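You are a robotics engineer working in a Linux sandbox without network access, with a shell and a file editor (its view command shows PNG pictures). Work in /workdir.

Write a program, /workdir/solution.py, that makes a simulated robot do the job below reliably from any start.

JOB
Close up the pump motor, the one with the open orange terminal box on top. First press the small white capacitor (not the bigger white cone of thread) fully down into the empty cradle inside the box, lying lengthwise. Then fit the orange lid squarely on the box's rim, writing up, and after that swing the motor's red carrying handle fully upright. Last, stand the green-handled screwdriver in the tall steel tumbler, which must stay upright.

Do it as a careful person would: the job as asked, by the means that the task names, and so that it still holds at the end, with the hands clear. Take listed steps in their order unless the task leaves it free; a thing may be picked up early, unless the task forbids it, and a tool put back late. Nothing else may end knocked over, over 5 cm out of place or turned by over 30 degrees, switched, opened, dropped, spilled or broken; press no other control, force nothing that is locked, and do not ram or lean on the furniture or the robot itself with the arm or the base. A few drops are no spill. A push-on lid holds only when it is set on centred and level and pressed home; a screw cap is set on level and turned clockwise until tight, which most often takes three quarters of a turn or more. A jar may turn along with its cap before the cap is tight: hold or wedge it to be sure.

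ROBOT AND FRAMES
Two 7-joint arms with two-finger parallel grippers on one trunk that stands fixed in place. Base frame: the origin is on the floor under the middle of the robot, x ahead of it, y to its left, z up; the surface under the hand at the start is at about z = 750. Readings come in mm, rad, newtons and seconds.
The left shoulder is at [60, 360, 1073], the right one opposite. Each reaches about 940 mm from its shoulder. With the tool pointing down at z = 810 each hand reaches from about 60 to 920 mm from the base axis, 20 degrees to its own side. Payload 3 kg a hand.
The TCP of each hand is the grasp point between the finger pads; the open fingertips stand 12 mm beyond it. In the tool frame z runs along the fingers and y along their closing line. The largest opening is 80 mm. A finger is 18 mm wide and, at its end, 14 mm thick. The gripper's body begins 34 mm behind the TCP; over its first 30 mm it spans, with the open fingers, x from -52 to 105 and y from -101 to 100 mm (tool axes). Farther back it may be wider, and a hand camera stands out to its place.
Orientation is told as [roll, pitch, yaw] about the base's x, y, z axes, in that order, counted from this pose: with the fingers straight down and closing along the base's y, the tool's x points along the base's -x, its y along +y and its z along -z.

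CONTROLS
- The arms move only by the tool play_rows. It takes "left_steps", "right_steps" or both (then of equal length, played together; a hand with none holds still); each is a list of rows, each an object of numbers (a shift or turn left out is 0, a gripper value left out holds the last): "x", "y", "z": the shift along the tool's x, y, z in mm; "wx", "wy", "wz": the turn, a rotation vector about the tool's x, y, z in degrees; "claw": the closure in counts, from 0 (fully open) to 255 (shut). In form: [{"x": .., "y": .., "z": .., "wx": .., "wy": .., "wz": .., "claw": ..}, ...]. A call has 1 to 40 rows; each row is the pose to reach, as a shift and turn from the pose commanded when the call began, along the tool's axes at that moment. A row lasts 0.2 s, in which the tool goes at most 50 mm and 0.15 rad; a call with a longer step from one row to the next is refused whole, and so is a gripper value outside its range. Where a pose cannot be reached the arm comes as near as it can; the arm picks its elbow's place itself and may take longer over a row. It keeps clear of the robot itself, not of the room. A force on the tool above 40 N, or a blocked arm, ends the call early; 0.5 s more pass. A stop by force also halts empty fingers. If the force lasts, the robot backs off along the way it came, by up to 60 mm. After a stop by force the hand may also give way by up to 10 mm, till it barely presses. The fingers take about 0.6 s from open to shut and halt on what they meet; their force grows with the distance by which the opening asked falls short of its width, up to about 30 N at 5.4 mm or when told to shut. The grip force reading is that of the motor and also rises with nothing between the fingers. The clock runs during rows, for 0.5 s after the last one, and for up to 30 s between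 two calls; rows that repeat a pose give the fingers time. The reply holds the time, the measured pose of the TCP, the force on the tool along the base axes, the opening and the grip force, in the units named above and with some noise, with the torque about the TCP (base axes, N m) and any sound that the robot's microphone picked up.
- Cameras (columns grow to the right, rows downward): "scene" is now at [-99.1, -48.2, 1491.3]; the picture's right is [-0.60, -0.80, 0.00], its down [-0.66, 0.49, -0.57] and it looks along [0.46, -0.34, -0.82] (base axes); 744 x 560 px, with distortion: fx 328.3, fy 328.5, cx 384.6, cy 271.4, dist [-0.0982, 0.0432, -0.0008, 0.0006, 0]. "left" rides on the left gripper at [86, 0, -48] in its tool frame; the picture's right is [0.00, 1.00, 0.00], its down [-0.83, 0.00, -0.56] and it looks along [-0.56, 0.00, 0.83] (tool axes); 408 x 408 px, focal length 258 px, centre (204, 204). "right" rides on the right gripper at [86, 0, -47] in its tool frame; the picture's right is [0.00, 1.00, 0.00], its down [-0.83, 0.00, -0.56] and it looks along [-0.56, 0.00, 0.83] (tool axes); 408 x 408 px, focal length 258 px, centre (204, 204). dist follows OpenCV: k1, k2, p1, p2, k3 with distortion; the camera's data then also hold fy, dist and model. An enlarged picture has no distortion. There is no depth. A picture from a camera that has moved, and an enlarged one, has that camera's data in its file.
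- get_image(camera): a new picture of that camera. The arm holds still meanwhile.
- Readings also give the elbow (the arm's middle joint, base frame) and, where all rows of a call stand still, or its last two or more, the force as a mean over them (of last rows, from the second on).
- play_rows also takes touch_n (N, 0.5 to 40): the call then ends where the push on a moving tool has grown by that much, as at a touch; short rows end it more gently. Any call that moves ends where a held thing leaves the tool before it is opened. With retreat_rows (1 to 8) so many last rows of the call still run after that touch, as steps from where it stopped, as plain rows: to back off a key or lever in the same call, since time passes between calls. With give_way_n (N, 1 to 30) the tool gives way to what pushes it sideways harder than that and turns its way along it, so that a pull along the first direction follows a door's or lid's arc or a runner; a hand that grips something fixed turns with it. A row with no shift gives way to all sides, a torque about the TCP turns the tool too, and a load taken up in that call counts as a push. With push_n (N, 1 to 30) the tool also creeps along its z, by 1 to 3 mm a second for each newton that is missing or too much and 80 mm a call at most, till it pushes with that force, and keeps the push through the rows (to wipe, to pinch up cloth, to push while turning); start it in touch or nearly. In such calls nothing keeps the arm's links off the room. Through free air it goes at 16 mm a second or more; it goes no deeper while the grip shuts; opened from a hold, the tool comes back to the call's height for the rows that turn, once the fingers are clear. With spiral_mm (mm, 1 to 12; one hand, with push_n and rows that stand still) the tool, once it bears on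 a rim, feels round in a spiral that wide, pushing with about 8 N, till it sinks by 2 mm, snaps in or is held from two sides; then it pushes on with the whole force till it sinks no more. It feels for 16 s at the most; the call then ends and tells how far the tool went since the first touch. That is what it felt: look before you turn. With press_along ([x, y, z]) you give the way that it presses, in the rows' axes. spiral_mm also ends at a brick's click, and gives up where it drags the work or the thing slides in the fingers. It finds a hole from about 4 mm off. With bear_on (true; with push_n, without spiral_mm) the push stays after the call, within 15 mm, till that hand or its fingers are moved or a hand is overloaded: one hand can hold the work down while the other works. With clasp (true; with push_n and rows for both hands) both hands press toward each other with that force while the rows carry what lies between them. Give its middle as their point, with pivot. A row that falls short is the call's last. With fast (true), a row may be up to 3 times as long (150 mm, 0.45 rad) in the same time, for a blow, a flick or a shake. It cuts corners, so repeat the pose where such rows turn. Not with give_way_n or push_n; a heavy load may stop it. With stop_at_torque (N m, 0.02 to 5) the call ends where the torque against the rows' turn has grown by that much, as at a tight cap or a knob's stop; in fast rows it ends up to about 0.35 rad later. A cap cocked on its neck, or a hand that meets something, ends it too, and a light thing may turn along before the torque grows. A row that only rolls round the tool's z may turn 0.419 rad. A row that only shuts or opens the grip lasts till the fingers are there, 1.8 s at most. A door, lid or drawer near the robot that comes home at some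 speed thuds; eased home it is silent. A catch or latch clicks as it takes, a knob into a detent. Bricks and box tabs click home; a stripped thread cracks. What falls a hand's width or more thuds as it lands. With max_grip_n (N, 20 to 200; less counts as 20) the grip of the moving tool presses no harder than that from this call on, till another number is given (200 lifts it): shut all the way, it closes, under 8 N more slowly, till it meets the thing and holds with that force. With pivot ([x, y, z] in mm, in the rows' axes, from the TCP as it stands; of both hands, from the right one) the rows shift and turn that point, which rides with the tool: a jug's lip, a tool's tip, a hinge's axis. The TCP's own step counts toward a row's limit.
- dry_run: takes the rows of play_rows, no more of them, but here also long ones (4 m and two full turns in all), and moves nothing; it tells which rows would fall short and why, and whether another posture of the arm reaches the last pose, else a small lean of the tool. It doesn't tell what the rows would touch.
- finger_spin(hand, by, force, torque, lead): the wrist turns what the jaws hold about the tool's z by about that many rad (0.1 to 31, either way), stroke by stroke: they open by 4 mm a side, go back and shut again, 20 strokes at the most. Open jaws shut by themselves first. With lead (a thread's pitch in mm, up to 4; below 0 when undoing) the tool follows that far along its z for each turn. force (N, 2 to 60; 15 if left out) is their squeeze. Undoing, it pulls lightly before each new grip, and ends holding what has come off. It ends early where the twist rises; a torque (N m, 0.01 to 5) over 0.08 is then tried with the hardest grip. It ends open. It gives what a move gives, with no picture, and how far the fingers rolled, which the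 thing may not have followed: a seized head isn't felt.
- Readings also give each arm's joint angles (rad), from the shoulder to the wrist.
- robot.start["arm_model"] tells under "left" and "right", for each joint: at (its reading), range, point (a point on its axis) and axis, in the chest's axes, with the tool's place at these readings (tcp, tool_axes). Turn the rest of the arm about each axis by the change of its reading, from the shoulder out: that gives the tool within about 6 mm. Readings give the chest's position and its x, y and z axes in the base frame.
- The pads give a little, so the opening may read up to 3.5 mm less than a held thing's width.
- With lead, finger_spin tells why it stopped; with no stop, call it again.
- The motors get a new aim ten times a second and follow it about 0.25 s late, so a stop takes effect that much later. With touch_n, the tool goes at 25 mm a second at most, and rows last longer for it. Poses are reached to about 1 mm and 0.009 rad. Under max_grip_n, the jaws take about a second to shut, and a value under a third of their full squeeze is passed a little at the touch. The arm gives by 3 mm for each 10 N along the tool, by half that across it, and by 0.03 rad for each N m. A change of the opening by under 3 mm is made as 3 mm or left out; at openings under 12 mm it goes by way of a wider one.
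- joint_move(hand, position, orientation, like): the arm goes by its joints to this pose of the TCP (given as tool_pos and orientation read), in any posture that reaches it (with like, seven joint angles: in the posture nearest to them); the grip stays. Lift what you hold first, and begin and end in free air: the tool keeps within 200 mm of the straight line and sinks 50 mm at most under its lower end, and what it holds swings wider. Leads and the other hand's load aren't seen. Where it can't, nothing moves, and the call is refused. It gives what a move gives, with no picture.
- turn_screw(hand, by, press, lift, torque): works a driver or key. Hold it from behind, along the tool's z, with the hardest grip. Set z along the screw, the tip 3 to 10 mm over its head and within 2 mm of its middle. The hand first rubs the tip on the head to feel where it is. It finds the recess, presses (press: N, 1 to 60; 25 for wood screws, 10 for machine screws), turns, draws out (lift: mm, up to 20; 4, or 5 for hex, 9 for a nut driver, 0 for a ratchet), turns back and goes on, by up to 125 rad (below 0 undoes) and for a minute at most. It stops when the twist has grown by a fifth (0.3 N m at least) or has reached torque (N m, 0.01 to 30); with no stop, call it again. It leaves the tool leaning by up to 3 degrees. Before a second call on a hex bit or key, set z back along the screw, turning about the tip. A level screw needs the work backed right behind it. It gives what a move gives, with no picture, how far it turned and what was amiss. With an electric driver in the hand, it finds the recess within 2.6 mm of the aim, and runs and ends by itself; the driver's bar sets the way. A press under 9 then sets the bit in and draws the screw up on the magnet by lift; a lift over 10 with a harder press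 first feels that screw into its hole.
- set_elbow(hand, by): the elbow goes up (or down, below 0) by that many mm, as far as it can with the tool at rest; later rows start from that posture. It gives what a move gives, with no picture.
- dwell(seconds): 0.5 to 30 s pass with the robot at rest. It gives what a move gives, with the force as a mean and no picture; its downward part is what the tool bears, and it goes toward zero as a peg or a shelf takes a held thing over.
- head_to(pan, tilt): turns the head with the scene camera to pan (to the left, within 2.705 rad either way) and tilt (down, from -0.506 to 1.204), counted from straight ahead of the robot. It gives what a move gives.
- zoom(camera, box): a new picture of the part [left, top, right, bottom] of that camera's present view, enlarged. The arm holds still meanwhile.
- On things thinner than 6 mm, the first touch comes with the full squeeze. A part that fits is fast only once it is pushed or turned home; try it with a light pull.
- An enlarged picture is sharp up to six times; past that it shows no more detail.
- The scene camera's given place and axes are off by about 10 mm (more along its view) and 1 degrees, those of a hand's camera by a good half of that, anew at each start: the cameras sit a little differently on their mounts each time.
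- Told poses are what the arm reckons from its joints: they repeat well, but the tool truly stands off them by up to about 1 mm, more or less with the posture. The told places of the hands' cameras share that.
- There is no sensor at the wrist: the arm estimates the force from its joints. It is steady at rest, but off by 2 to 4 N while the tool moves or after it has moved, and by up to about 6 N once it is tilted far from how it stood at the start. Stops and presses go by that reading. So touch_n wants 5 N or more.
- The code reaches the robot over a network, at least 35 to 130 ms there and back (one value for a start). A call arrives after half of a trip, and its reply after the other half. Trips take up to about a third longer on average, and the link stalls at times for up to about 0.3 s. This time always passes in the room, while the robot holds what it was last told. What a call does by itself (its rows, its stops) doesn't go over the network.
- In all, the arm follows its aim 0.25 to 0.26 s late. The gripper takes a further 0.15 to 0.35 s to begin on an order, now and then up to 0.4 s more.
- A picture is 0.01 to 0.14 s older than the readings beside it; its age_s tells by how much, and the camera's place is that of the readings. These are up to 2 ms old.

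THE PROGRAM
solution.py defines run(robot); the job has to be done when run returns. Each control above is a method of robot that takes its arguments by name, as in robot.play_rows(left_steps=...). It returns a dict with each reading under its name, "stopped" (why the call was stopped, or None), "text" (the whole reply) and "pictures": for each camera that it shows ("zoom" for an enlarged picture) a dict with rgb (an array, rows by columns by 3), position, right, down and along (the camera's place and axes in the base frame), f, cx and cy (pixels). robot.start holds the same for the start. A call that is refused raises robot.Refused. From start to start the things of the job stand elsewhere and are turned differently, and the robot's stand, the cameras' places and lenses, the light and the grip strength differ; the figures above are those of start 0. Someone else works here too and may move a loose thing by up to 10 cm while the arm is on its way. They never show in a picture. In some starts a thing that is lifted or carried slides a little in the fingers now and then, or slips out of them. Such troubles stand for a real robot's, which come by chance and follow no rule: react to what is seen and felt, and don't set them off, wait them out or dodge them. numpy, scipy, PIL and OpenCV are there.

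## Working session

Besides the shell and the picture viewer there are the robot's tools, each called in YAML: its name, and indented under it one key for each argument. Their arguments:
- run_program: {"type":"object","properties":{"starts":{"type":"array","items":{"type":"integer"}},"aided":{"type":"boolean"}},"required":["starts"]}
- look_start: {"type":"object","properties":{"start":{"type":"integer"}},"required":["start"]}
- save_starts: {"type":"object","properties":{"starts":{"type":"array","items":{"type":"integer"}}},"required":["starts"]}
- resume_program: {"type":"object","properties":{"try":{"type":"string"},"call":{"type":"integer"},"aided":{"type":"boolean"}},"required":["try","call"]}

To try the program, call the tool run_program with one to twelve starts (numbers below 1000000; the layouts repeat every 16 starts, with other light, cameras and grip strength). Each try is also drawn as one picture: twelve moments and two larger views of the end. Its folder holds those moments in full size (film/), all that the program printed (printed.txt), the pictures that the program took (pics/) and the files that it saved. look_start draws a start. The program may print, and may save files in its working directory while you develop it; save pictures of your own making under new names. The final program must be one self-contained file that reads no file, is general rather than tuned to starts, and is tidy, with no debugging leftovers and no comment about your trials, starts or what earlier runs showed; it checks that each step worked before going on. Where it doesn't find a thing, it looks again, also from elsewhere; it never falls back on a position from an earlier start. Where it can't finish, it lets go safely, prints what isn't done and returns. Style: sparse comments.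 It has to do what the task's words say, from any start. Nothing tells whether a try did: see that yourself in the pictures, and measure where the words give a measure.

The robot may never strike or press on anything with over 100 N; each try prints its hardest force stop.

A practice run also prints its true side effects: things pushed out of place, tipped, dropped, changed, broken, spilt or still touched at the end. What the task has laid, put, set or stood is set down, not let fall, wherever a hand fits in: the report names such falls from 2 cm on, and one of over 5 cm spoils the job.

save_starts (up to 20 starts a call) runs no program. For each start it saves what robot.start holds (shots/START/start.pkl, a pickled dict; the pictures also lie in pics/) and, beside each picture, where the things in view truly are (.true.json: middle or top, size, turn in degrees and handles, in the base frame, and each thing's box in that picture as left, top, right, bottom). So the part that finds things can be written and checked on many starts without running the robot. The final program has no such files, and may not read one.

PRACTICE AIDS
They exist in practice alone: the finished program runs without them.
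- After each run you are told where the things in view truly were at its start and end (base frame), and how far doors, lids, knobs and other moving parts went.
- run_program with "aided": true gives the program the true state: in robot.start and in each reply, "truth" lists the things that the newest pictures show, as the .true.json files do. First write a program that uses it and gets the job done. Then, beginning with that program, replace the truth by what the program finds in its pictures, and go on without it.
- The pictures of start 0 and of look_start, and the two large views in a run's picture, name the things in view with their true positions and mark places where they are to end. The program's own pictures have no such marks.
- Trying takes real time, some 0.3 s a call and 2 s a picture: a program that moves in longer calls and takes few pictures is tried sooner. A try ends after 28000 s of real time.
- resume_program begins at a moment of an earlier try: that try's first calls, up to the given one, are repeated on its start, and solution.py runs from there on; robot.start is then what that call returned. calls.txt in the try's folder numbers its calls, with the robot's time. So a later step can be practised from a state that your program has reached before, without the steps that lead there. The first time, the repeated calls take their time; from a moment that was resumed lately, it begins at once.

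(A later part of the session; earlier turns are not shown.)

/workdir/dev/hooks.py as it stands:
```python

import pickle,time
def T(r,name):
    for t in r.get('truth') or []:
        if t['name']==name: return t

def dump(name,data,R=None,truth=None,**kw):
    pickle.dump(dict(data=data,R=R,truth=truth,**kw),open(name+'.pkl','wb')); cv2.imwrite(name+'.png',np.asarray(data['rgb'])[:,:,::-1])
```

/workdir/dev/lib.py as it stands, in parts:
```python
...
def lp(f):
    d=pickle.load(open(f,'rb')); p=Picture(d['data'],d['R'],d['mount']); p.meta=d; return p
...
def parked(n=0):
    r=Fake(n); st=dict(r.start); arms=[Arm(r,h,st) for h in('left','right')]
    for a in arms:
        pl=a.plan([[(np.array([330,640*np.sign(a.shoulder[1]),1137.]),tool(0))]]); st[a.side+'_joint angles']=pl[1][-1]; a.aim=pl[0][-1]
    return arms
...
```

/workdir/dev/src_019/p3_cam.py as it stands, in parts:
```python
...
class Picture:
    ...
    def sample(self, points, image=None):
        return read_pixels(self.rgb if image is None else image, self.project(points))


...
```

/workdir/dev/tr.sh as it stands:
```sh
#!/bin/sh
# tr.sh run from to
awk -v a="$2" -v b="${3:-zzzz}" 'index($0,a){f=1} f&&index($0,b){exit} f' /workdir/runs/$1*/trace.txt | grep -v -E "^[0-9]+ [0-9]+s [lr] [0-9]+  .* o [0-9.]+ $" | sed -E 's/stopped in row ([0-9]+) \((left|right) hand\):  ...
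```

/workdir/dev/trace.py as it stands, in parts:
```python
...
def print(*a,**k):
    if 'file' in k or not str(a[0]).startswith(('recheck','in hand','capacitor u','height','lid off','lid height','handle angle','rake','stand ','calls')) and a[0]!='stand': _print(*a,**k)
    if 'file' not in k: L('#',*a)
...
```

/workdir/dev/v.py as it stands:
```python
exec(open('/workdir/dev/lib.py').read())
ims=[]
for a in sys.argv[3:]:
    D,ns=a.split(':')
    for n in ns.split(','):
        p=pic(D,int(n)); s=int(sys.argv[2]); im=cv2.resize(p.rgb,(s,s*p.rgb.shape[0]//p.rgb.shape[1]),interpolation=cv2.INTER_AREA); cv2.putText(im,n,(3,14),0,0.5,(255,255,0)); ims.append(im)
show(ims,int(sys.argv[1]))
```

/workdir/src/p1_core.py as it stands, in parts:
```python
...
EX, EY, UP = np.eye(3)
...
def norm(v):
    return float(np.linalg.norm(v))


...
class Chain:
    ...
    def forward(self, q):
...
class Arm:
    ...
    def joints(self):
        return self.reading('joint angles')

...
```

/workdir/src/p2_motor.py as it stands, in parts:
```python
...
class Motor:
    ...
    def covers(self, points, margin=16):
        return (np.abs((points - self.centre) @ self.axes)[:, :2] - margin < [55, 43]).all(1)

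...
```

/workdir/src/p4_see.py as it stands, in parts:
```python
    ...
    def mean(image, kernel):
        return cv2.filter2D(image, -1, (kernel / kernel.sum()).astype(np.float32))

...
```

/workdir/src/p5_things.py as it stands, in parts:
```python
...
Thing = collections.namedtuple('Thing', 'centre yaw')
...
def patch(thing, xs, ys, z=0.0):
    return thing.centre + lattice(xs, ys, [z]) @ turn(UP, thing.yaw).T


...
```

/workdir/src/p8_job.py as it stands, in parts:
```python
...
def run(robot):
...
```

```bash
cd /workdir; sed -n '/> ready_driver/,/> rake_driver/p' runs/026_start133/trace.txt | cut -c1-140; awk '$1>=100 && $1<=150' runs/026_start133/joints.txt
```

```text
> ready_driver
> find screwdriver
99 173s l 18  [329.9, 640.5, 1136.8] F [0.7, 1.1, -1.0] o 40.2 
103 181s l 24  [818.0, 170.0, 1046.9] F [-0.3, 0.6, 0.8] o 40.2 
106 183s l 2  [779.2, 146.3, 1047.2] F [-0.1, 1.1, 0.0] o 40.2 
108 184s l 2  [795.4, 208.6, 1046.6] F [-0.1, -0.1, 0.3] o 40.2 
< find ([850.8, 113.9, 760.5], 270.3, 1894) cpu 3.4
choose left cost 3.2 gap 14 links 36 slack 11 yaw -91 [ 0.13 -0.31 -0.94] [849.5, 127.9, 769.4] cpu 0.1
> raise_handle
110 187s l 8  [643.0, 166.2, 1107.5] F [-1.1, -0.1, 1.0] o 40.2 
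112 197s l 40  [538.7, 147.3, 1107.8] F [-0.9, -0.1, -0.6] o 40.2 
113 201s l 18  [495.9, 137.9, 1107.3] F [-0.4, 0.9, -0.1] o 40.2 
# handle angle 109.0
> swing_handle
choose left cost 3.9 gap 11 links 72 slack 77 yaw -59 [-0.68 -0.64 -0.35] [610.1, 111.8, 856.7] cpu 1.1
115 208s l 26  [601.1, 144.9, 1082.1] F [-1.0, 0.5, -0.7] o 27.2 
116 212s l 18  [647.9, 147.6, 876.3] F [0.7, 0.2, -1.6] o 27.2 
117 213s l 1  [625.1, 126.0, 864.9] F [0.7, 1.0, -2.1] o 27.2 
118 215s l 5 {'touch_n': 6} [610.6, 112.4, 857.0] F [0.6, 0.8, -2.2] o 27.2 
119 216s l 1  [610.1, 112.4, 858.3] F [-2.3, 1.2, 2.1] o 16.2 
120 223s l 26 {'touch_n': 18} [544.3, 99.6, 969.3] F [2.6, 2.2, 9.8] o 13.8  handle [-7.7]
121 226s l 11 {'touch_n': 9} [533.3, 97.5, 970.3] F [1.9, 0.5, -2.8] o 13.5 stopped in row 11 (left hand): the force on the tool changed han
122 227s l 1  [533.3, 97.5, 970.4] F [0.4, 0.6, 0.0] o 30.5  handle [-2.2]
123 228s l 5  [527.2, 122.2, 1013.6] F [-0.8, 0.8, 0.1] o 30.5 
124 231s l 9  [651.4, 120.3, 1107.6] F [-1.3, 0.7, -0.9] o 30.5 
126 233s l 8  [504.2, 92.4, 1107.1] F [-1.2, 0.8, 0.3] o 30.5 
# handle angle 2.0
> stand_driver
> find tumbler
128 237s l 18  [328.6, 639.5, 1136.2] F [0.1, -0.8, -0.6] o 30.5 
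132 243s r 19  [571.2, -179.9, 1044.2] F [1.0, 0.9, -1.4] o 80.0 
135 244s r 2  [551.7, -220.8, 1045.2] F [-0.8, 1.2, -3.0] o 80.0 
137 246s r 2  [529.8, -160.0, 1044.5] F [-0.2, -2.1, -1.7] o 80.0 
< find ([510.6, -186.9, 864.0], 0.0, 667) cpu 2.2
> find screwdriver
139 250s r 15  [330.0, -640.3, 1137.9] F [-1.6, 0.9, -1.8] o 80.0 
140 258s l 40  [782.9, 204.0, 1052.1] F [-0.2, 0.2, 1.1] o 30.5 
141 260s l 5  [818.0, 170.1, 1046.7] F [0.1, 1.2, 0.8] o 30.5 
144 261s l 2  [779.5, 147.0, 1047.1] F [0.6, -0.1, 0.4] o 30.5 
146 262s l 2  [794.7, 208.6, 1047.2] F [1.0, 0.5, 0.9] o 30.5 
< find ([850.8, 114.0, 760.5], 270.2, 1895) cpu 0.8
choose None cpu 0.4
> rake_driver
103 left -0.195 0.841 0.646 1.068 -0.175 1.206 2.032 818.0 170.0 1046.9 -0.003 0.332 1.743
106 left -0.25 0.698 0.675 1.326 -0.133 1.086 2.066 779.2 146.3 1047.2 -0.003 0.332 1.743
108 left -0.311 0.712 0.651 1.286 -0.108 1.129 1.97 795.4 208.6 1046.6 -0.003 0.333 1.744
110 left -0.234 0.166 0.56 1.81 0.021 1.127 2.072 643.0 166.2 1107.5 -0.004 0.124 1.761
112 left -0.22 -0.161 0.579 2.143 0.22 1.079 -2.431 538.7 147.3 1107.8 0.121 -0.033 -2.691
113 left 1.723 -0.634 -1.11 2.238 -0.524 1.164 -3.644 495.9 137.9 1107.3 0.002 0.126 1.766
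115 left 2.449 -0.674 -2.039 1.602 0.199 1.564 -1.717 601.1 144.9 1082.1 -0.295 -0.826 -1.97
116 left 2.681 -1.267 -2.227 1.208 0.113 1.669 -0.754 647.9 147.6 876.3 -1.203 -0.208 -0.892
117 left 2.653 -1.243 -2.213 1.347 0.115 1.566 -0.759 625.1 126.0 864.9 -1.203 -0.208 -0.892
118 left 2.641 -1.232 -2.204 1.422 0.115 1.504 -0.761 610.6 112.4 857.0 -1.201 -0.208 -0.892
119 left 2.641 -1.23 -2.203 1.426 0.115 1.504 -0.761 610.1 112.4 858.3 -1.201 -0.208 -0.894
120 left 2.133 -0.489 -1.719 2.374 -0.01 0.461 -1.011 544.3 99.6 969.3 -0.08 -0.52 -1.337
121 left 2.075 -0.438 -1.651 2.454 -0.03 0.34 -1.009 533.3 97.5 970.3 0.03 -0.52 -1.391
122 left 2.077 -0.438 -1.651 2.454 -0.03 0.34 -1.009 533.3 97.5 970.4 0.03 -0.52 -1.391
123 left 1.758 -0.464 -1.365 2.473 -0.059 0.463 -0.988 527.2 122.2 1013.6 0.032 -0.52 -1.391
124 left 2.719 -0.525 -2.065 1.529 -0.546 1.468 -0.675 651.4 120.3 1107.6 -0.002 0.127 -1.381
126 left 1.95 -0.246 -1.286 2.019 -0.326 1.307 -0.593 504.2 92.4 1107.1 -0.002 0.126 -1.381
128 left 0.579 -1.171 -0.927 2.349 -0.834 1.693 -0.03 328.6 639.5 1136.2 -0.002 0.0 0.002
132 right -0.384 0.262 0.75 1.84 -0.056 1.424 0.398 571.2 -179.9 1044.2 0.0 0.337 -0.005
135 right -0.454 0.141 0.728 1.958 0.002 1.398 0.29 551.7 -220.8 1045.2 0.0 0.335 -0.005
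137 right -0.379 0.138 0.77 1.97 0.033 1.382 0.394 529.8 -160.0 1044.5 -0.004 0.335 -0.005
139 right -0.752 -0.536 -0.042 2.424 -0.024 1.248 -0.787 330.0 -640.3 1137.9 -0.003 -0.002 0.005
140 left 2.445 -1.381 -1.428 1.379 -1.309 1.456 -3.176 782.9 204.0 1052.1 0.092 0.293 2.408
141 left 2.616 -1.395 -1.452 1.161 -1.326 1.438 -3.524 818.0 170.1 1046.7 0.002 0.335 2.1
144 left 2.527 -1.388 -1.443 1.37 -1.328 1.405 -3.402 779.5 147.0 1047.1 0.0 0.335 2.102
146 left 2.456 -1.412 -1.419 1.344 -1.326 1.438 -3.499 794.7 208.6 1047.2 0.004 0.338 2.1
148 left 2.456 -1.41 -1.419 1.344 -1.326 1.438 -3.498 794.9 208.8 1047.0 0.002 0.337 2.1
149 left 2.761 -1.236 -1.395 1.897 -1.363 1.33 -2.616 477.8 -130.3 1070.1 -0.002 0.335 2.095
```

```bash
cd /workdir; cat > dev/t.py <<'EOF'
exec(open('/workdir/dev/lib.py').read())
arms={a.side:a for a in parked()}
print({s:(a.chain.low,a.chain.high) for s,a in arms.items()})
for d in sorted(glob.glob('/workdir/runs/02[3-6]*')):
    rows=[l.split() for l in open(d+'/joints.txt')]
    out=[]
    for s in('left','right'):
        Q=np.array([[float(x) for x in r[2:]] for r in rows if r[1]==s and len(r)==15]); sg=1 if s=='left' else -1
        if not len(Q): continue
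        at=np.linalg.norm(Q[:,7:10]-arms[s].berth,axis=1)<8
        el=[arms[s].chain.forward(q[:7])[2][3][2] for q in Q]
        out.append(f"{s[0]} q3 {Q[:,2].min():.1f}..{Q[:,2].max():.1f} q7 {Q[:,6].min():.1f}..{Q[:,6].max():.1f} elbow {min(el):.0f} berth q3 {Q[at,2].round(1)}")
    print(d[-12:],' | '.join(out))
EOF
python dev/t.py
```

```text
{'left': (array([-2.76, -1.63, -2.76,  0.56, -2.76, -0.3 , -3.55]), array([2.76, 1.63, 2.76, 2.94, 2.76, 3.02, 1.98])), 'right': (array([-2.76, -1.63, -2.76,  0.56, -2.76, -0.3 , -3.55]), array([2.76, 1.63, 2.76, 2.94, 2.76, 3.02, 1.98]))}
/023_start27 l q3 -0.5..1.0 q7 -2.7..1.9 elbow 1081 berth q3 [-0.5  0.2  0.1  0.1  0.1  0.2] | r q3 -0.8..0.4 q7 -3.6..1.5 elbow 1076 berth q3 [-0.4  0.  -0.8]
/023_start39 l q3 -1.2..0.4 q7 -2.8..1.1 elbow 1215 berth q3 [-0.7 -0.1 -0.7 -0.7 -0.6 -1.2 -1.2] | r q3 -1.9..0.9 q7 -2.7..2.1 elbow 1117 berth q3 [-0.5 -0.2 -0.2 -0.6  0.1]
/023_start48 l q3 -0.7..1.3 q7 -2.8..1.5 elbow 1206 berth q3 [-0.7 -0.  -0.1 -0.1 -0.1 -0.1 -0.1 -0.6] | r q3 -1.9..0.5 q7 -1.9..2.1 elbow 1150 berth q3 [-0.4 -0.3 -0.3 -0.7 -0.3 -0.3]
/023_start49 l q3 -0.9..1.9 q7 -3.6..2.1 elbow 1086 berth q3 [-0.4 -0.   0.   0.   0.2 -0.9] | r q3 -0.6..0.7 q7 -2.8..0.3 elbow 1339 berth q3 [-0.6  0.1  0.  -0.4]
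/023_start50 l q3 -0.5..2.3 q7 -3.6..2.0 elbow 1063 berth q3 [-0.5  0.1  0.   0.   0.3  0.1 -0.2] | r q3 -0.6..2.2 q7 -3.5..0.2 elbow 1132 berth q3 [-0.6  0.   0.   2.2  2.1]
/023_start56 l q3 -0.9..0.8 q7 -3.6..1.3 elbow 1088 berth q3 [-0.6  0.  -0.1 -0.1 -0.2 -0.2 -0.4 -0.4 -0.3 -0.9] | r q3 -2.5..0.3 q7 -2.9..2.1 elbow 1081 berth q3 [-0.5  0.  -2.5]
/023_start59 l q3 -0.6..1.0 q7 -2.7..1.8 elbow 1085 berth q3 [-0.6  0.1  0.1  0.   0.   0.1] | r q3 -0.8..0.4 q7 -3.7..1.5 elbow 1072 berth q3 [-0.5  0.  -0.8]
/023_start62 l q3 -0.4..1.7 q7 -3.6..2.1 elbow 1054 berth q3 [-0.4  0.1  0.1  0.   0.  -0.2 -0.2] | r q3 -0.5..2.2 q7 -3.5..0.4 elbow 1129 berth q3 [-0.5  0.   2.2  2.2  2.1]
/024_start27 l q3 -0.5..1.0 q7 -3.3..1.9 elbow 1109 berth q3 [-0.5  0.1  0.1  0.1 -0.2  0.  -0.5] | r q3 -0.7..1.3 q7 -3.6..2.1 elbow 1072 berth q3 [-0.4  0.   0.2]
/024_start51 l q3 -0.8..1.6 q7 -3.3..1.4 elbow 1202 berth q3 [-0.6  0.1 -0.1 -0.1 -0.3 -0.2 -0.8] | r q3 -1.9..0.8 q7 -2.7..2.1 elbow 1109 berth q3 [-0.5 -0.2 -0.6 -0. ]
/024_start52 l q3 -0.8..0.9 q7 -2.8..1.5 elbow 1201 berth q3 [-0.6  0.  -0.  -0.  -0.3 -0.8] | r q3 -1.8..0.5 q7 -1.8..2.1 elbow 1134 berth q3 [-0.5 -0.4 -0.4 -0.4 -0.8 -0.4]
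/024_start53 l q3 -2.5..2.3 q7 -3.6..2.1 elbow 1036 berth q3 [-0.5 -0.1  2.2  0.2 -2.5 -2.5 -2.5] | r q3 -0.5..1.0 q7 -2.8..0.5 elbow 1338 berth q3 [-0.5  0.2  0.1 -0.3]
/024_start54 l q3 -0.4..2.5 q7 -3.4..2.1 elbow 1047 berth q3 [-0.4 -0.   0.6  2.2  2.2 -0.4  0.   0.5] | r q3 -0.5..1.1 q7 -2.8..0.5 elbow 1229 berth q3 [-0.5  0.2  0.2  0.2  0.2  0.2 -0.2 -0.2]
/024_start75 l q3 -0.7..0.7 q7 -2.7..1.8 elbow 1115 berth q3 [-0.7 -0.  -0.1 -0.2 -0.2] | r q3 -0.7..0.4 q7 -3.6..1.8 elbow 1074 berth q3 [-0.5 -0.  -0.7 -0.7]
025_start107 l q3 -0.1..2.4 q7 -3.2..1.4 elbow 1084 berth q3 [-0.1  2.2  2.2  2.2  2.2  2.2  2.2  2. ] | r q3 -0.9..1.3 q7 -3.6..2.1 elbow 1077 berth q3 [-0.4  0.   0.   0.2]
/025_start66 l q3 -0.5..1.8 q7 -3.6..1.9 elbow 1073 berth q3 [-0.5  0.1 -0.  -0.   0.3 -0.   0.2] | r q3 -0.5..2.3 q7 -3.5..1.6 elbow 1133 berth q3 [-0.5  0.   0.2  2.2  2.1]
/025_start72 l q3 -0.9..1.0 q7 -3.7..1.5 elbow 1081 berth q3 [-0.5  0.1  0.  -0.1 -0.3 -0.3 -0.9] | r q3 -2.0..1.0 q7 -3.6..2.1 elbow 1064 berth q3 [-0.5 -0.   0. ]
/025_start75 l q3 -0.7..0.9 q7 -3.6..1.8 elbow 1114 berth q3 [-0.7 -0.  -0.1 -0.1 -0.1  0.2  0.3 -0.  -0. ] | r q3 -1.0..1.3 q7 -3.6..2.1 elbow 1075 berth q3 [-0.5 -0.   0.2]
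/025_start88 l q3 -0.9..0.9 q7 -3.6..1.4 elbow 1084 berth q3 [-0.5  0.1 -0.  -0.  -0.2 -0.4 -0.4 -0.9] | r q3 -0.9..1.0 q7 -2.9..2.1 elbow 1065 berth q3 [-0.5 -0.   0.1]
/025_start91 l q3 -0.6..0.9 q7 -3.6..1.8 elbow 1113 berth q3 [-0.6  0.  -0.  -0.   0.2  0.3 -0.1] | r q3 -0.8..1.3 q7 -3.6..2.1 elbow 1079 berth q3 [-0.4  0.1  0.2]
026_start128 l q3 -0.7..1.8 q7 -3.4..2.0 elbow 1200 berth q3 [-0.7 -0.1 -0.2  0.1] | r q3 -0.5..0.3 q7 -1.8..0.6 elbow 1233 berth q3 [-0.5 -0.4 -0.4]
026_start129 l q3 -0.5..2.4 q7 -3.7..2.1 elbow 1051 berth q3 [-0.5 -0.1 -0.1 -0.1  2.2  2.2] | r q3 -0.5..0.9 q7 -2.7..0.3 elbow 1332 berth q3 [-0.5  0.1  0.1 -0.3]
026_start130 l q3 -1.4..2.3 q7 -3.6..2.0 elbow 1026 berth q3 [-0.5  0.1  0.   0.3  0.  -0.4 -0.8 -0.9] | r q3 -0.5..2.3 q7 -3.5..0.4 elbow 1132 berth q3 [-0.5  0.1  2.2  2.2  2.2  2.1]
026_start131 l q3 -0.8..1.6 q7 -3.2..1.4 elbow 1167 berth q3 [-0.5  0.1 -0.1 -0.2 -0.8] | r q3 -1.9..0.9 q7 -2.8..2.1 elbow 1130 berth q3 [-0.4 -0.  -0.6 -0. ]
026_start132 l q3 -0.6..1.1 q7 -2.8..1.6 elbow 1204 berth q3 [-0.6  0.  -0.  -0.1 -0.1 -0.6] | r q3 -1.9..0.5 q7 -1.9..2.1 elbow 1171 berth q3 [-0.4 -0.2 -0.3 -0.7 -0.3]
026_start133 l q3 -2.2..2.3 q7 -3.6..2.1 elbow 1120 berth q3 [-0.4  0.1  2.2  0.2 -0.9 -0.9 -0.9 -0.9 -0.9 -0.9 -0.9] | r q3 -0.6..0.8 q7 -2.8..0.4 elbow 1343 berth q3 [-0.6 -0.  -0.  -0.  -0.  -0.1 -0.1 -0.1]
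026_start134 l q3 -0.5..2.3 q7 -3.6..2.1 elbow 1084 berth q3 [-0.5 -0.1  2.2  0.2  0.3 -0.2] | r q3 -0.5..1.0 q7 -2.8..0.4 elbow 1342 berth q3 [-0.5  0.2  0.2 -0.2]
026_start135 l q3 -1.2..0.4 q7 -2.8..1.1 elbow 1214 berth q3 [-0.7 -0.1 -0.7 -0.7 -0.7 -1.2] | r q3 -1.9..0.9 q7 -2.7..2.1 elbow 1101 berth q3 [-0.4 -0.1 -0.1 -0.5  0.1]
026_start136 l q3 -0.9..1.0 q7 -3.6..1.5 elbow 1085 berth q3 [-0.5  0.1  0.  -0.1 -0.3 -0.3 -0.9] | r q3 -0.5..1.0 q7 -2.9..2.1 elbow 1076 berth q3 [-0.5 -0.   0. ]
026_start137 l q3 -0.4..2.5 q7 -2.9..2.1 elbow 1057 berth q3 [-0.4  0.   0.6  0.4  0.1  2.2] | r q3 -0.6..0.9 q7 -2.8..0.4 elbow 1335 berth q3 [-0.6  0.   0.  -0.4]
026_start138 l q3 -0.9..1.2 q7 -2.8..1.4 elbow 1195 berth q3 [-0.6  0.1 -0.1 -0.1 -0.1 -0.3 -0.9] | r q3 -2.0..0.8 q7 -2.8..2.1 elbow 1114 berth q3 [-0.4 -0.  -0.6 -0. ]
026_start139 l q3 -0.5..2.4 q7 -3.6..1.9 elbow 1102 berth q3 [-0.5  0.2  0.2  0.2  0.5  2.2  2. ] | r q3 -1.0..1.3 q7 -3.6..2.1 elbow 1067 berth q3 [-0.5 -0.   0.2]
```

```bash
cd /workdir; cat > dev/t.py <<'EOF'
import glob,re
for d in sorted(glob.glob('/workdir/runs/0[12]*')):
    try: L=open(d+'/trace.txt').read().split('\n')
    except Exception: continue
    seq=[]
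    for l in L:
        m=re.search(r'lid \[([^\]]*)\] inhand \[([^\]]*)\]',l)
        if m:
            a=[float(x) for x in m.group(1).split(',')]; b=[float(x) for x in m.group(2).split(',')]
            seq.append(f"{l.split()[0]}:{b[0]:.0f},{b[2]:.0f},t{a[4]:.0f}"+(f'DROP@{a[:3]}' if 'left the tool' in l else ''))
    zs=[float(s.split(',')[1]) for s in seq]; ts=[float(re.search(r't(-?\d+)',s).group(1)) for s in seq]
    if seq and (max(zs)-min(zs)>2.5 or any('DROP' in s for s in seq)): print(d[-12:],' '.join(seq))
EOF
python dev/t.py; grep -h "left the tool" runs/0[12]*/trace.txt | grep -v " lid " | cut -c1-220
```

```text
s/014_start0 136:-48,34,t0DROP@[377.0, 19.0, 763.0] 153:-50,7,t0 154:-51,7,t0 155:-50,7,t19 157:-52,6,t0 159:-51,5,t2 184:33,52,t0
s/015_start1 89:-49,8,t0 90:-49,10,t0 91:-49,10,t19 93:-49,9,t0 95:-48,5,t6
s/016_start1 89:-49,7,t0 90:-34,135,t0DROP@[506.0, 329.0, 763.0] 107:-49,7,t0 108:-49,7,t0 109:-49,7,t19 111:-49,7,t0 113:-50,8,t0
s/016_start2 118:-50,7,t0 119:-49,11,t1 120:-49,11,t19 122:-50,11,t1 124:-49,11,t1
/017_start20 89:-52,6,t0 90:-51,13,t2 91:-51,13,t17 93:-51,13,t2 95:-52,12,t2
/017_start21 90:-50,8,t0 91:-50,8,t0 92:-50,8,t20 94:-49,8,t0 96:-50,7,t0 117:44,43,t0
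/017_start22 90:-50,6,t0 91:-265,889,t89DROP@[230.0, 281.0, 118.0]
/017_start28 91:-48,7,t0 92:-48,7,t0 93:-49,13,t18 95:-49,13,t1 97:-49,13,t0
/017_start30 111:-52,7,t0 112:-52,7,t0 113:-51,7,t19 115:-51,8,t0 117:-52,7,t0 181:-148,-232,t0
/019_start33 89:-49,7,t0 90:-49,8,t0 91:-50,7,t19 93:-49,8,t0 95:-50,8,t0 118:42,44,t0
/019_start34 126:-49,7,t0 127:-50,10,t1 128:-49,9,t18 130:-49,9,t1 132:-49,10,t1
/019_start40 141:-51,8,t0 142:-51,7,t0 143:-51,7,t19 145:-51,7,t0 147:-51,7,t1 170:50,32,t0
/019_start43 296:-49,7,t0 297:-49,12,t2 298:-49,12,t18 300:-50,11,t2 302:-49,12,t2
/019_start45 106:-52,6,t0 107:-50,6,t0 108:-51,6,t19 110:-51,6,t0 112:-51,6,t0 113:-51,6,t0 114:-51,7,t0 115:-51,6,t0 132:-51,7,t0 133:-51,11,t2 134:-51,11,t17 136:-51,17,t1 138:-51,17,t1
/021_start43 92:-49,7,t0 93:-57,251,t178DROP@[505.0, 50.0, 764.0]
/023_start39 83:-49,15,t0 84:9,179,t0DROP@[513.0, 2.0, 763.0] 101:-50,8,t0 102:-51,11,t1 103:-53,17,t19 105:-53,17,t0 107:-53,16,t2 152:26,50,t0
/023_start48 80:-50,44,t0DROP@[382.0, -6.0, 763.0] 97:-49,8,t0 98:-50,7,t0 99:-49,8,t19 101:-49,7,t0 103:-49,7,t0
/023_start49 80:-50,7,t0 81:-50,10,t1 82:-50,10,t18 84:-50,10,t1 86:-50,10,t1
/023_start50 93:-49,7,t0 94:-49,9,t0 95:-49,10,t19 97:-50,9,t0 99:-49,6,t4
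/023_start56 92:-49,6,t0 93:-48,22,t16 94:-48,23,t36 96:-48,22,t16 98:-49,7,t0
/023_start62 89:-51,7,t0 90:-51,7,t0 91:-51,7,t20 93:-51,7,t0 95:-51,7,t0 151:51,38,t0
/024_start52 91:-50,7,t0 92:-49,11,t0 93:-49,11,t19 95:-50,11,t0 97:-49,11,t1
/024_start75 101:-50,6,t0 102:-49,16,t0 103:-50,15,t20 105:-50,15,t1 107:-50,15,t0 239:23,157,t0
025_start107 94:-49,7,t0 95:-49,15,t1 96:-49,15,t20 98:-49,15,t1 100:-49,15,t1
/025_start91 91:-50,8,t0 92:-49,11,t0 93:-50,17,t20 95:-50,17,t1 97:-50,17,t1
026_start128 79:-50,7,t0 80:-49,7,t0 81:-50,13,t18 83:-49,19,t1 84:-50,20,t1 85:140,232,t175DROP@[393.0, 106.0, 781.0]
026_start129 78:-50,6,t0 79:-50,7,t0 80:-50,7,t19 82:-50,17,t0 83:-49,16,t0
026_start130 92:-51,6,t0 93:-51,7,t0 94:-51,6,t19 96:-50,9,t2 97:-50,9,t1
026_start133 79:-49,6,t0 80:-49,6,t0 81:-49,9,t18 83:-49,10,t1 84:-49,10,t1
026_start135 110:-51,7,t0 111:-51,17,t0 112:-52,17,t19 114:-51,17,t0 115:-52,17,t0
026_start136 91:-50,7,t0 92:-50,18,t6 93:-51,18,t26 95:-50,26,t8 96:-50,20,t2
026_start138 96:-50,48,t0DROP@[477.0, 49.0, 763.0] 128:-42,43,t4 129:-39,56,t0DROP@[483.0, 61.0, 763.0] 145:-50,7,t0 146:-50,10,t1 147:-51,15,t16 149:-51,18,t2 150:-51,18,t2
162 278s r 2  [765.6, -184.6, 773.3] F [-0.8, 1.4, 0.1] o 29.3 stopped in row 2 (right hand): the held thing left the tool; sd [813.0, -218.0, 761.0, -36.0, 4]
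163 280s r 3  [763.2, -191.1, 773.4] F [-3.1, -1.4, 1.4] o 30.7 stopped in row 3 (right hand): the held thing left the tool; sd [805.0, -227.0, 760.0, -40.0, 0]
363 596s r 2  [738.8, -210.9, 770.3] F [-2.2, 0.3, 0.9] o 26.2 stopped in row 2 (right hand): the held thing left the tool; sd [810.0, -234.0, 760.0, -18.0, 0]
401 649s r 2  [739.4, -259.9, 779.2] F [-1.9, 1.3, 1.9] o 29.8 stopped in row 2 (right hand): the held thing left the tool; sd [809.0, -268.0, 761.0, -4.0, 4]
152 241s r 40 {'touch_n': 12} [786.2, -73.8, 790.8] F [0.3, -2.8, -1.1] o 0.0 stopped in row 17 (right hand): the held thing left the tool sd [772.0, -149.0, 761.0, -104.0, 6] inhand [-69.0, -16.1, 41.5]
178 307s l 40 {'touch_n': 12} [818.1, 25.5, 789.2] F [1.4, 0.5, -1.0] o 0.0 stopped in row 7 (left hand): the held thing left the tool;  sd [833.0, -46.0, 761.0, -76.0, 60] inhand [57.1, 5.2, 53.3]
181 294s r 40 {'touch_n': 12} [742.8, -148.2, 790.9] F [1.3, 0.8, -1.4] o 0.0 stopped in row 11 (right hand): the held thing left the tool sd [737.0, -219.0, 760.0, -94.0, 0] inhand [-64.2, -6.4, 42.9]
152 267s r 40 {'touch_n': 12} [811.3, -57.9, 790.4] F [2.2, -0.5, -0.6] o 0.0 stopped in row 11 (right hand): the held thing left the tool sd [839.0, -130.0, 763.0, -72.0, 2] inhand [-80.2, 2.1, 16.8]
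175 298s l 40 {'touch_n': 12} [844.6, 141.0, 792.9] F [1.8, -0.3, -0.3] o 0.0 stopped in row 9 (left hand): the held thing left the tool;  sd [839.0, 79.0, 760.0, -101.0, 60] inhand [-55.6, -9.0, 42.3]
206 377s l 20 {'touch_n': 18} [643.5, -142.8, 929.5] F [3.0, 0.0, -1.1] o 0.0 stopped in row 8 (left hand): the held thing left the tool;  handle [-80.0]
222 423s l 40 {'touch_n': 12} [816.5, 103.3, 790.9] F [-1.1, -1.1, -0.6] o 0.0 stopped in row 6 (left hand): the held thing left the tool;  sd [793.0, 45.0, 765.0, -119.0, 60] inhand [-65.5, 5.5, 17.5]
94 166s l 8  [531.9, 23.7, 802.0] F [0.3, -0.4, -0.6] o 0.0 stopped in row 7 (left hand): the held thing left the tool; 
112 182s l 8  [474.3, 98.9, 800.4] F [1.4, 0.0, -3.0] o 17.1 stopped in row 6 (left hand): the held thing left the tool; 
```

```bash
cd /workdir; ls runs/026_start128/p*.pkl | tr '\n' ' ' | sed 's/runs\/026_start128\///g'; ls runs/021_start43/p*.pkl | tr '\n' ' ' | sed 's/runs\/021_start43\///g'; python dev/v.py 3 408 026_start128:90,97,102 021_start43:98,105,110
```

```text
p004_scene_views.pkl p005_scene_views.pkl p006_scene_views.pkl p007_scene_views.pkl p009_survey.pkl p011_box_views.pkl p013_box_views.pkl p015_box_views.pkl p019_box_views.pkl p021_box_views.pkl p023_box_views.pkl p025_scene_views.pkl p026_scene_views.pkl p027_scene_views.pkl p029_find.pkl p030_find.pkl p032_find.pkl p034_find.pkl p037_recheck.pkl p044_sight_holes.pkl p046_capacitor_slide.pkl p052_capacitor_in_box.pkl p061_capacitor_in_box.pkl p063_scene_views.pkl p064_scene_views.pkl p065_scene_views.pkl p067_find.pkl p068_find.pkl p070_find.pkl p072_find.pkl p074_recheck.pkl p082_sight_holes.pkl p088_find.pkl p090_find.pkl p091_find.pkl p093_find.pkl p095_find.pkl p097_recheck.pkl p101_find.pkl p102_find.pkl p104_find.pkl p106_find.pkl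 p108_recheck.pkl p113_find.pkl p114_find.pkl p116_find.pkl p118_find.pkl p120_recheck.pkl p124_find.pkl p125_find.pkl p127_find.pkl p129_find.pkl p132_recheck.pkl p136_find.pkl p137_find.pkl p139_find.pkl p141_find.pkl p143_recheck.pkl p004_scene_views.pkl p005_scene_views.pkl p006_scene_views.pkl p007_scene_views.pkl p009_survey.pkl p011_box_views.pkl p013_box_views.pkl p015_box_views.pkl p019_box_views.pkl p021_box_views.pkl p023_box_views.pkl p025_scene_views.pkl p026_scene_views.pkl p027_scene_views.pkl p029_find.pkl p030_find.pkl p032_find.pkl p034_find.pkl p036_recheck.pkl p043_sight_holes.pkl p045_capacitor_slide.pkl p051_capacitor_in_box.pkl p059_capacitor_in_box.pkl p062_scene_views.pkl p063_scene_views.pkl p064_scene_views.pkl p066_find.pkl p067_find.pkl p069_find.pkl p071_find.pkl p073_recheck.pkl p079_find.pkl p080_find.pkl p082_find.pkl p084_find.pkl p086_recheck.pkl p091_take_lid.pkl p096_find.pkl p097_find.pkl p099_find.pkl p101_find.pkl p103_recheck.pkl p107_find.pkl p108_find.pkl p110_find.pkl p112_find.pkl p114_recheck.pkl p118_find.pkl p119_find.pkl p121_find.pkl p123_find.pkl p125_recheck.pkl p129_find.pkl p130_find.pkl p132_find.pkl p134_find.pkl p136_recheck.pkl p140_find.pkl p141_find.pkl p143_find.pkl p145_find.pkl p147_recheck.pkl Traceback (most recent call last):
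  File "/workdir/dev/v.py", line 6, in <module>
    p=pic(D,int(n)); s=int(sys.argv[2]); im=cv2.resize(p.rgb,(s,s*p.rgb.shape[0]//p.rgb.shape[1]),interpolation=cv2.INTER_AREA); cv2.putText(im,n,(3,14),0,0.5,(255,255,0)); ims.append(im)
  File "<string>", line 18, in pic
IndexError: list index out of range
```

```bash
cd /workdir; python dev/v.py 3 408 026_start128:90,97,67 021_start43:96,103,91
```

```text
(no output)
```

View /workdir/pics/v.png

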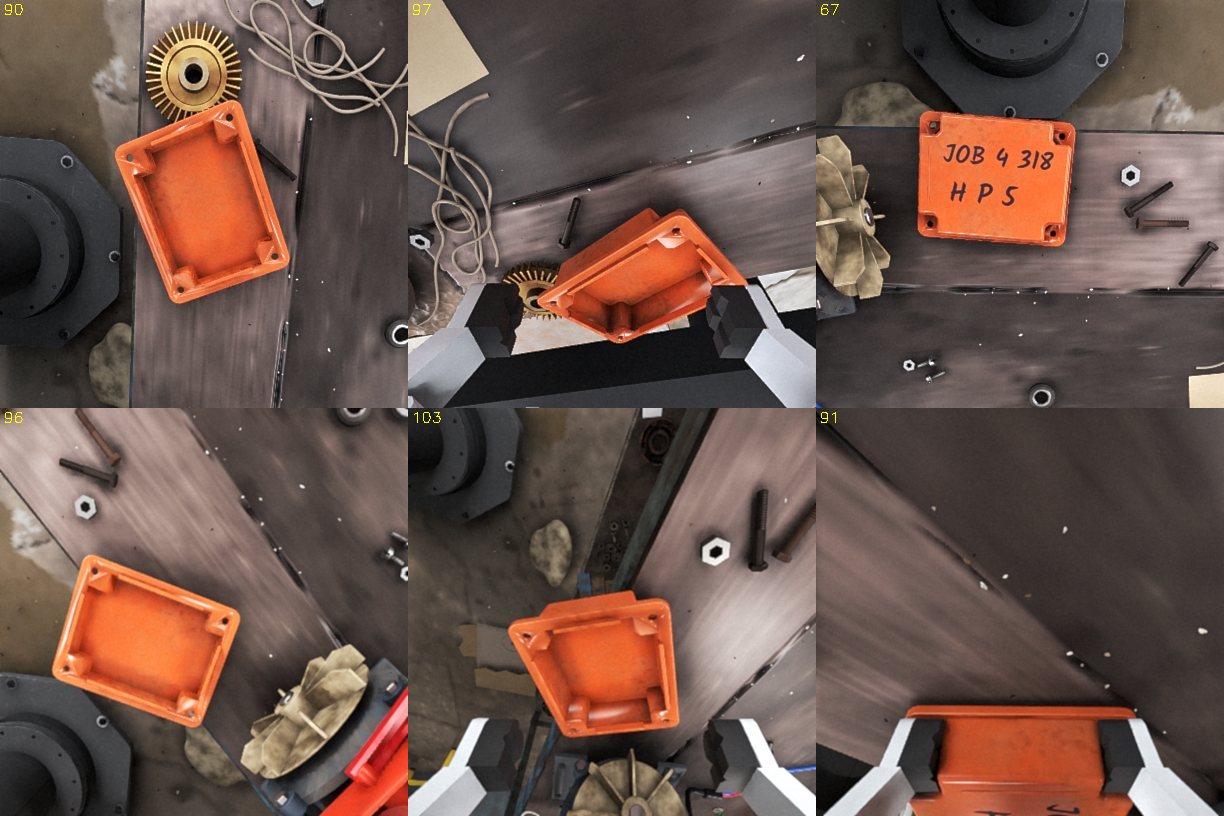

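```bash
cd /workdir; dev/tr.sh 026_start131 "> lay_capacitor" "> take_lid" | cut -c1-150; dev/tr.sh 026_start138 "> lay_capacitor" "> take_lid" | cut -c1-150; cat shots/3/pics/*scene*.true.json | head -c 1500
```

```text
> lay_capacitor
42 92s l 40  [492.1,-82,1042.5] F [0.7,0.9,0.9] o 63.8  cap [491,-82,1037,-119,0] inhand [1,-0.5,5.5]
43 94s l 8  [479.1,-128,1046.7] F [0.3,1,0.2] o 63.8  cap [478,-128,1041,-79,0] inhand [1.1,0.2,5.7]
> sight_box
44 96s l 6  [543.3,-116,1028.2] F [-0.9,0.6,1.7] o 63.8  cap [541,-117,1024,-79,19] inhand [0.9,-0.6,4.8]
< sight_box ([479,-128.4,902],-79.2) cpu 0.2
46 98s l 8  [464.4,-130.1,942.1] F [-0.3,-0.1,0.5] o 63.8  cap [464,-131,937,-79,0] inhand [0.6,-0.8,5.1]
# in hand [ 1.2  0.  -8.5] share 0.76
48 99s l 1  [464.6,-130.6,924.7] F [0.4,0.6,1.1] o 63.8  cap [463,-131,920,-79,0] inhand [1.7,-0.1,4.7]
49 100s l 5 {'touch_n': 6} [465,-131.2,902.1] F [0.4,0.3,2.1] o 63.8  cap [464,-131,897,-79,0] inhand [1,0.4,5.1]
50 102s l 1  [465,-131,902.2] F [0.2,0.2,2.1] o 67.9  cap [464,-131,889,-79,6]
51 104s l 7 {'touch_n': 12} [465,-130.3,932.7] F [-0.7,0.1,1.1] o 67.9 
> seat_capacitor
# capacitor u -4.3 v -0.4 askew -0.3
56 112s l 10 {'touch_n': 6} [464.4,-126.8,918.8] F [0.8,0.8,1.5] o 22.0 STOP9 
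57 113s l 3 {'push_n': 8} [464.4,-127,918.6] F [-1.1,3.9,8.9] o 21.5 
58 114s l 2 {'push_n': 8} [464.4,-126.8,918.6] F [-0.2,1.4,6.6] o 22.0 
59 116s l 7 {'push_n': 28} [464.6,-127.4,918] F [-5.9,10.2,27.6] o 20.6 
# height 4.5
# capacitor u -4.4 v -0.3 askew -0.5
65 125s l 10 {'touch_n': 6} [464.4,-127.3,919] F [1,1.2,2.7] o 22.0 STOP9 
66 126s l 3 {'push_n': 8} [464.2,-127.6,918.9] F [-0.6,3.3,8.2] o 21.8 
67 127s l 2 {'push_n': 8} [464.2,-127.4,918.9] F [0.1,1.2,7.7] o 22.0 
68 129s l 7 {'push_n': 28} [464.1,-127.5,918.1] F [-3.9,6.7,27.9] o 21.2 
# height 4.6
# capacitor u -4.8 v -1.1 askew -0.5
74 138s l 10 {'touch_n': 6} [463.4,-126.5,919] F [0.8,0,3.1] o 22.0 STOP8 
75 139s l 3 {'push_n': 8} [463.5,-126.7,918.8] F [-0.7,2.2,8.9] o 21.5 
76 140s l 3 {'push_n': 8} [463.4,-126.1,918.7] F [0.7,-1.6,8] o 22.3 
77 142s l 7 {'push_n': 28} [463.5,-126.5,918.1] F [-4.9,7,28.6] o 20.9 
# height 4.6
# capacitor u -5.6 v -0.9 askew -0.2
83 150s l 10 {'touch_n': 6} [462.6,-126.8,919] F [1,-0.3,1.7] o 22.0 STOP9 
84 152s l 3 {'push_n': 8} [462.6,-126.7,918.8] F [0.1,-0.6,6.9] o 22.0 
85 153s l 3 {'push_n': 8} [463.5,-124.1,915.5] F [0.7,-0.6,1] o 22.0  cap [464,-130,886,-79,0]
86 155s l 7 {'push_n': 28} [463.6,-124.6,913.4] F [-4.5,6.2,28.2] o 21.5 
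# height -0.1
# capacitor u -5.5 v 0.6 askew 0.1
> lay_capacitor
41 82s l 15  [479.9,-129.1,1047.3] F [1.9,-0.2,-2.3] o 63.8  cap [479,-129,1042,-79,0] inhand [0.9,0.2,5.3]
> sight_box
42 83s l 6  [543.7,-116.4,1028.7] F [1.3,-0.6,-1] o 63.8  cap [541,-117,1024,-79,19] inhand [1.1,-0.1,5.3]
< sight_box ([479.6,-128.7,902],-79.2) cpu 0.2
44 86s l 8  [465.1,-130.9,942.5] F [2.2,0.2,-1.1] o 63.5  cap [464,-131,936,-79,2] inhand [1.1,0.1,6.5]
# in hand [-0.1  0.  -0.5] share 0.74
46 87s l 1  [465.3,-130.6,924.3] F [1.5,0.9,-0.2] o 63.5  cap [464,-131,918,-79,2] inhand [1.4,-0.2,6.3]
47 89s l 5 {'touch_n': 6} [465.7,-130.7,902] F [1.3,-0.1,-0.9] o 63.5  cap [464,-131,896,-79,2] inhand [1.7,0,6]
48 90s l 1  [465.4,-130.9,902.2] F [1.6,0,-0.1] o 67.3  cap [464,-132,889,-79,6]
49 92s l 7 {'touch_n': 12} [465.9,-130.8,932.8] F [1.5,1.2,-1.5] o 67.3 
> seat_capacitor
# capacitor u -3.9 v -0.5 askew 0.2
54 100s l 10 {'touch_n': 6} [464.8,-127.7,919.2] F [2.1,0.7,0.3] o 21.8 STOP8 
55 102s l 3 {'push_n': 8} [464.8,-127.7,919] F [-0.1,1.3,7.8] o 21.8 
56 103s l 2 {'push_n': 8} [465,-127.7,919] F [1.3,1.3,7.6] o 21.8 
57 105s l 7 {'push_n': 28} [465.1,-128,918.3] F [-4.5,10.2,28.9] o 20.6 
# height 4.8
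# capacitor u -4.1 v -0.3 askew -0.0
63 114s l 10 {'touch_n': 6} [464.8,-127.5,919] F [0.6,-0.1,-0.3] o 21.8 STOP9 
64 115s l 3 {'push_n': 8} [464.8,-127.4,918.8] F [-0.6,1.1,7.6] o 21.8 
65 116s l 2 {'push_n': 8} [464.8,-127.1,918.7] F [0.3,-1.5,7.1] o 22.0 
66 118s l 7 {'push_n': 28} [464.7,-127.5,918.1] F [-4.7,7.3,28.8] o 20.9 
# height 4.6
67 119s l 3  [464.8,-126.7,949.4] F [1.4,0.7,-2.3] o 21.8  cap [464,-129,889,-79,6]
# capacitor u -6.0 v -0.2 askew -0.1
72 126s l 10 {'touch_n': 6} [464.8,-125.1,918.6] F [2,-0.1,0.6] o 21.8 STOP8 
73 128s l 3 {'push_n': 8} [464.9,-125.4,918.4] F [0.2,3.2,8.3] o 21.5 
74 129s l 2 {'push_n': 8} [464.9,-125.4,918.4] F [0.1,3.4,8.4] o 21.5 
75 131s l 7 {'push_n': 28} [466.2,-126.7,913.6] F [1.4,4.7,29.4] o 22.0  cap [466,-132,886,-79,0]
# height 0.1
# capacitor u -2.6 v 0.2 askew 0.1
{"time_s": 0.0, "things": [{"name": "new capacitor", "centre": [568.0, 174.0, 766.0], "size": [64.0, 31.0, 31.0], "yaw": 21.0, "tilt": 0, "foot_top_z": [750.0, 781.0], "box": [280, 232, 297, 253]}, {"name": "capacitor cradle", "top": [465.0, -132.0, 869.0], "size": [72.0, 34.0], "yaw": -79.0}, {"name": "terminal box lid", "centre": [482.0, 22.0, 763.0], "size": [110.0, 86.0, 27.0], "yaw": 3.0, "tilt": 0, "foot_top_z": [750.0, 777.0], "box": [326, 240, 363, 279]}, {"name": "terminal box rim", "top": [479.0, -129.0, 902.0], "size": [112.0, 88.0], "yaw": -79.0}, {"name": "carrying handle", "centre": [536.0, -118.0, 862.0], "handles": [[551.0, -115.0, 856.0]], "moves": "turns", "axis": [0.19, -0.98, 0.0], "pivot": [479.0, -129.0, 883.0], "now": -110.0, "shut_open": [-110.0, 0.0], "box": [367, 209, 425, 231]}, {"name": "green screwdriver", "centre": [800.0, -189.0, 760.0], "size": [168.0, 24.0, 21.0], "yaw": -90.0, "tilt": 0, "foot_top_z": [750.0, 771.0], "handles":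 [[800.0, -137.0, 760.0]], "box": [372, 173, 423, 182]}, {"name": "steel tumbler", "centre": [461.0, -436.0, 807.0], "size": [76.0, 74.0, 114.0], "yaw": -90.0, "tilt": 0, "foot_top_z": [750.0, 864.0], "box": [495, 207, 531, 252]}, {"name": "pump motor", "centre": [483.0, -148.0, 826.0], "size": [190.0, 136.0, 152.0], "yaw": -79.0, "tilt": 0, "foot_top_z": [750.0, 902.0], "box": [366, 201, 443, 278]}, {"name": "lid screw", "centre": [474.0, -312.0, 753.0], "size": [9.0, 9.0, 16.0], "yaw": -68.0, "tilt": 78, "foot_top_z":
```

```bash
cd /workdir; ls runs/026_start131/p*in_box*; python - <<'EOF'
import glob,subprocess
ns=[f.split('/')[-1][1:4] for f in sorted(glob.glob('/workdir/runs/026_start131/p*in_box*.pkl'))]
subprocess.run(['python','dev/v.py','3','500','026_start131:'+','.join(ns)])
EOF
```

```text
runs/026_start131/p053_capacitor_in_box.pkl
runs/026_start131/p062_capacitor_in_box.pkl
runs/026_start131/p071_capacitor_in_box.pkl
runs/026_start131/p080_capacitor_in_box.pkl
runs/026_start131/p089_capacitor_in_box.pkl
```

View /workdir/pics/v.png

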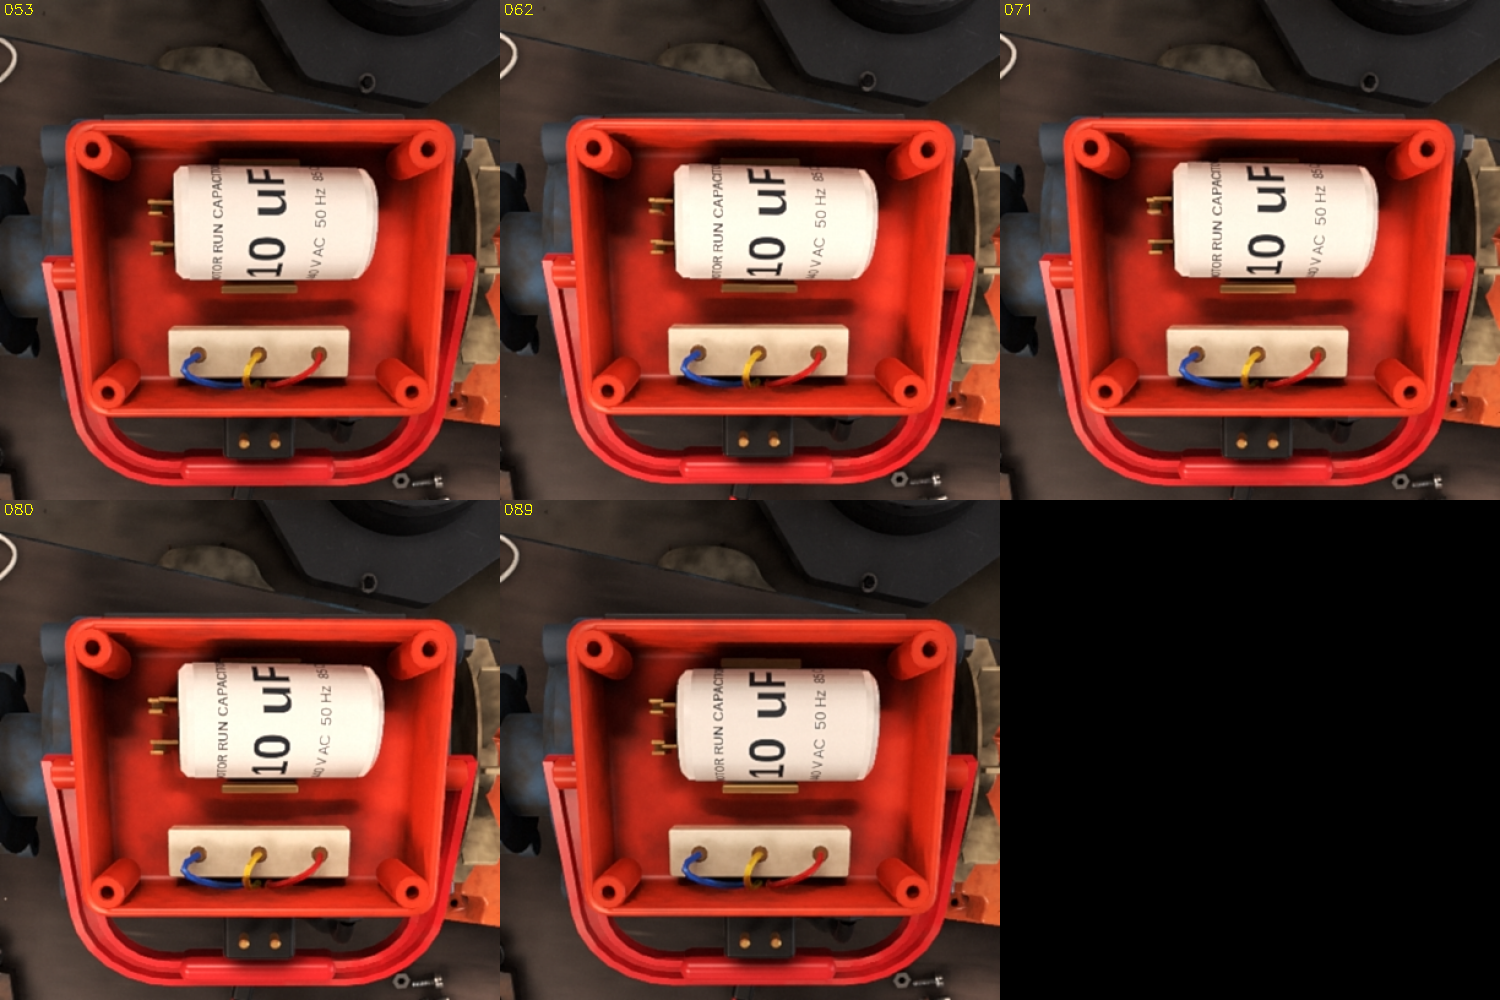

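```bash
cd /workdir; cat > dev/t.py <<'EOF'
exec(open('/workdir/dev/lib.py').read())
def ink(picture, thing, z):
    red = picture.sample(patch(Thing(thing.centre*[1,1,0]+z*UP,thing.yaw), np.arange(-36, 37, 0.7), np.arange(-24, 25, 0.7)))[:, 0]
    return [(red < k * np.median(red)).mean().round(3) for k in (0.5,0.6,0.7)]
up=[];dn=[]
for d in sorted(glob.glob('/workdir/runs/02[1-6]*')):
    for f in sorted(glob.glob(d+'/p*_find.pkl'))+sorted(glob.glob(d+'/p*_sight_holes.pkl')):
        p=lp(f); t=T(p.meta,'terminal box lid')
        if not t or p.focal[0]<300: continue
        c=np.array(t['centre'])
        if not p.covers(c[None],60)[0] or (c[2]>790 and abs(c[2]-913)>4): continue
        th=Thing(c,t['yaw'])
        if t['tilt']>90: dn.append(ink(p,th,c[2]-10))
        else: up.append(ink(p,th,c[2]+14)+[f[14:]])
a=np.array([u[:3] for u in up]); print(len(up),np.percentile(a,[0,1,5,50,100],axis=0)); print(sorted(up,key=lambda u:u[1])[:6]); print(np.array(dn))
EOF
python dev/t.py
```

```text
140 [[0.02 0.07 0.1 ]
 [0.03 0.07 0.11]
 [0.05 0.09 0.12]
 [0.1  0.12 0.14]
 [0.13 0.16 0.26]]
[[np.float64(0.024), np.float64(0.065), np.float64(0.105), '021_start40/p075_find.pkl'], [np.float64(0.031), np.float64(0.067), np.float64(0.1), '024_start53/p067_find.pkl'], [np.float64(0.033), np.float64(0.075), np.float64(0.109), '021_start43/p066_find.pkl'], [np.float64(0.035), np.float64(0.076), np.float64(0.111), '023_start62/p076_find.pkl'], [np.float64(0.036), np.float64(0.079), np.float64(0.119), '025_start72/p066_find.pkl'], [np.float64(0.039), np.float64(0.082), np.float64(0.119), '025_start72/p079_find.pkl']]
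[[0.   0.   0.  ]
 [0.   0.   0.  ]
 [0.   0.   0.  ]
 [0.   0.   0.  ]
 [0.   0.   0.  ]
 [0.   0.   0.01]
 [0.   0.   0.  ]
 [0.   0.   0.  ]
 [0.   0.   0.  ]
 [0.   0.   0.01]]
```

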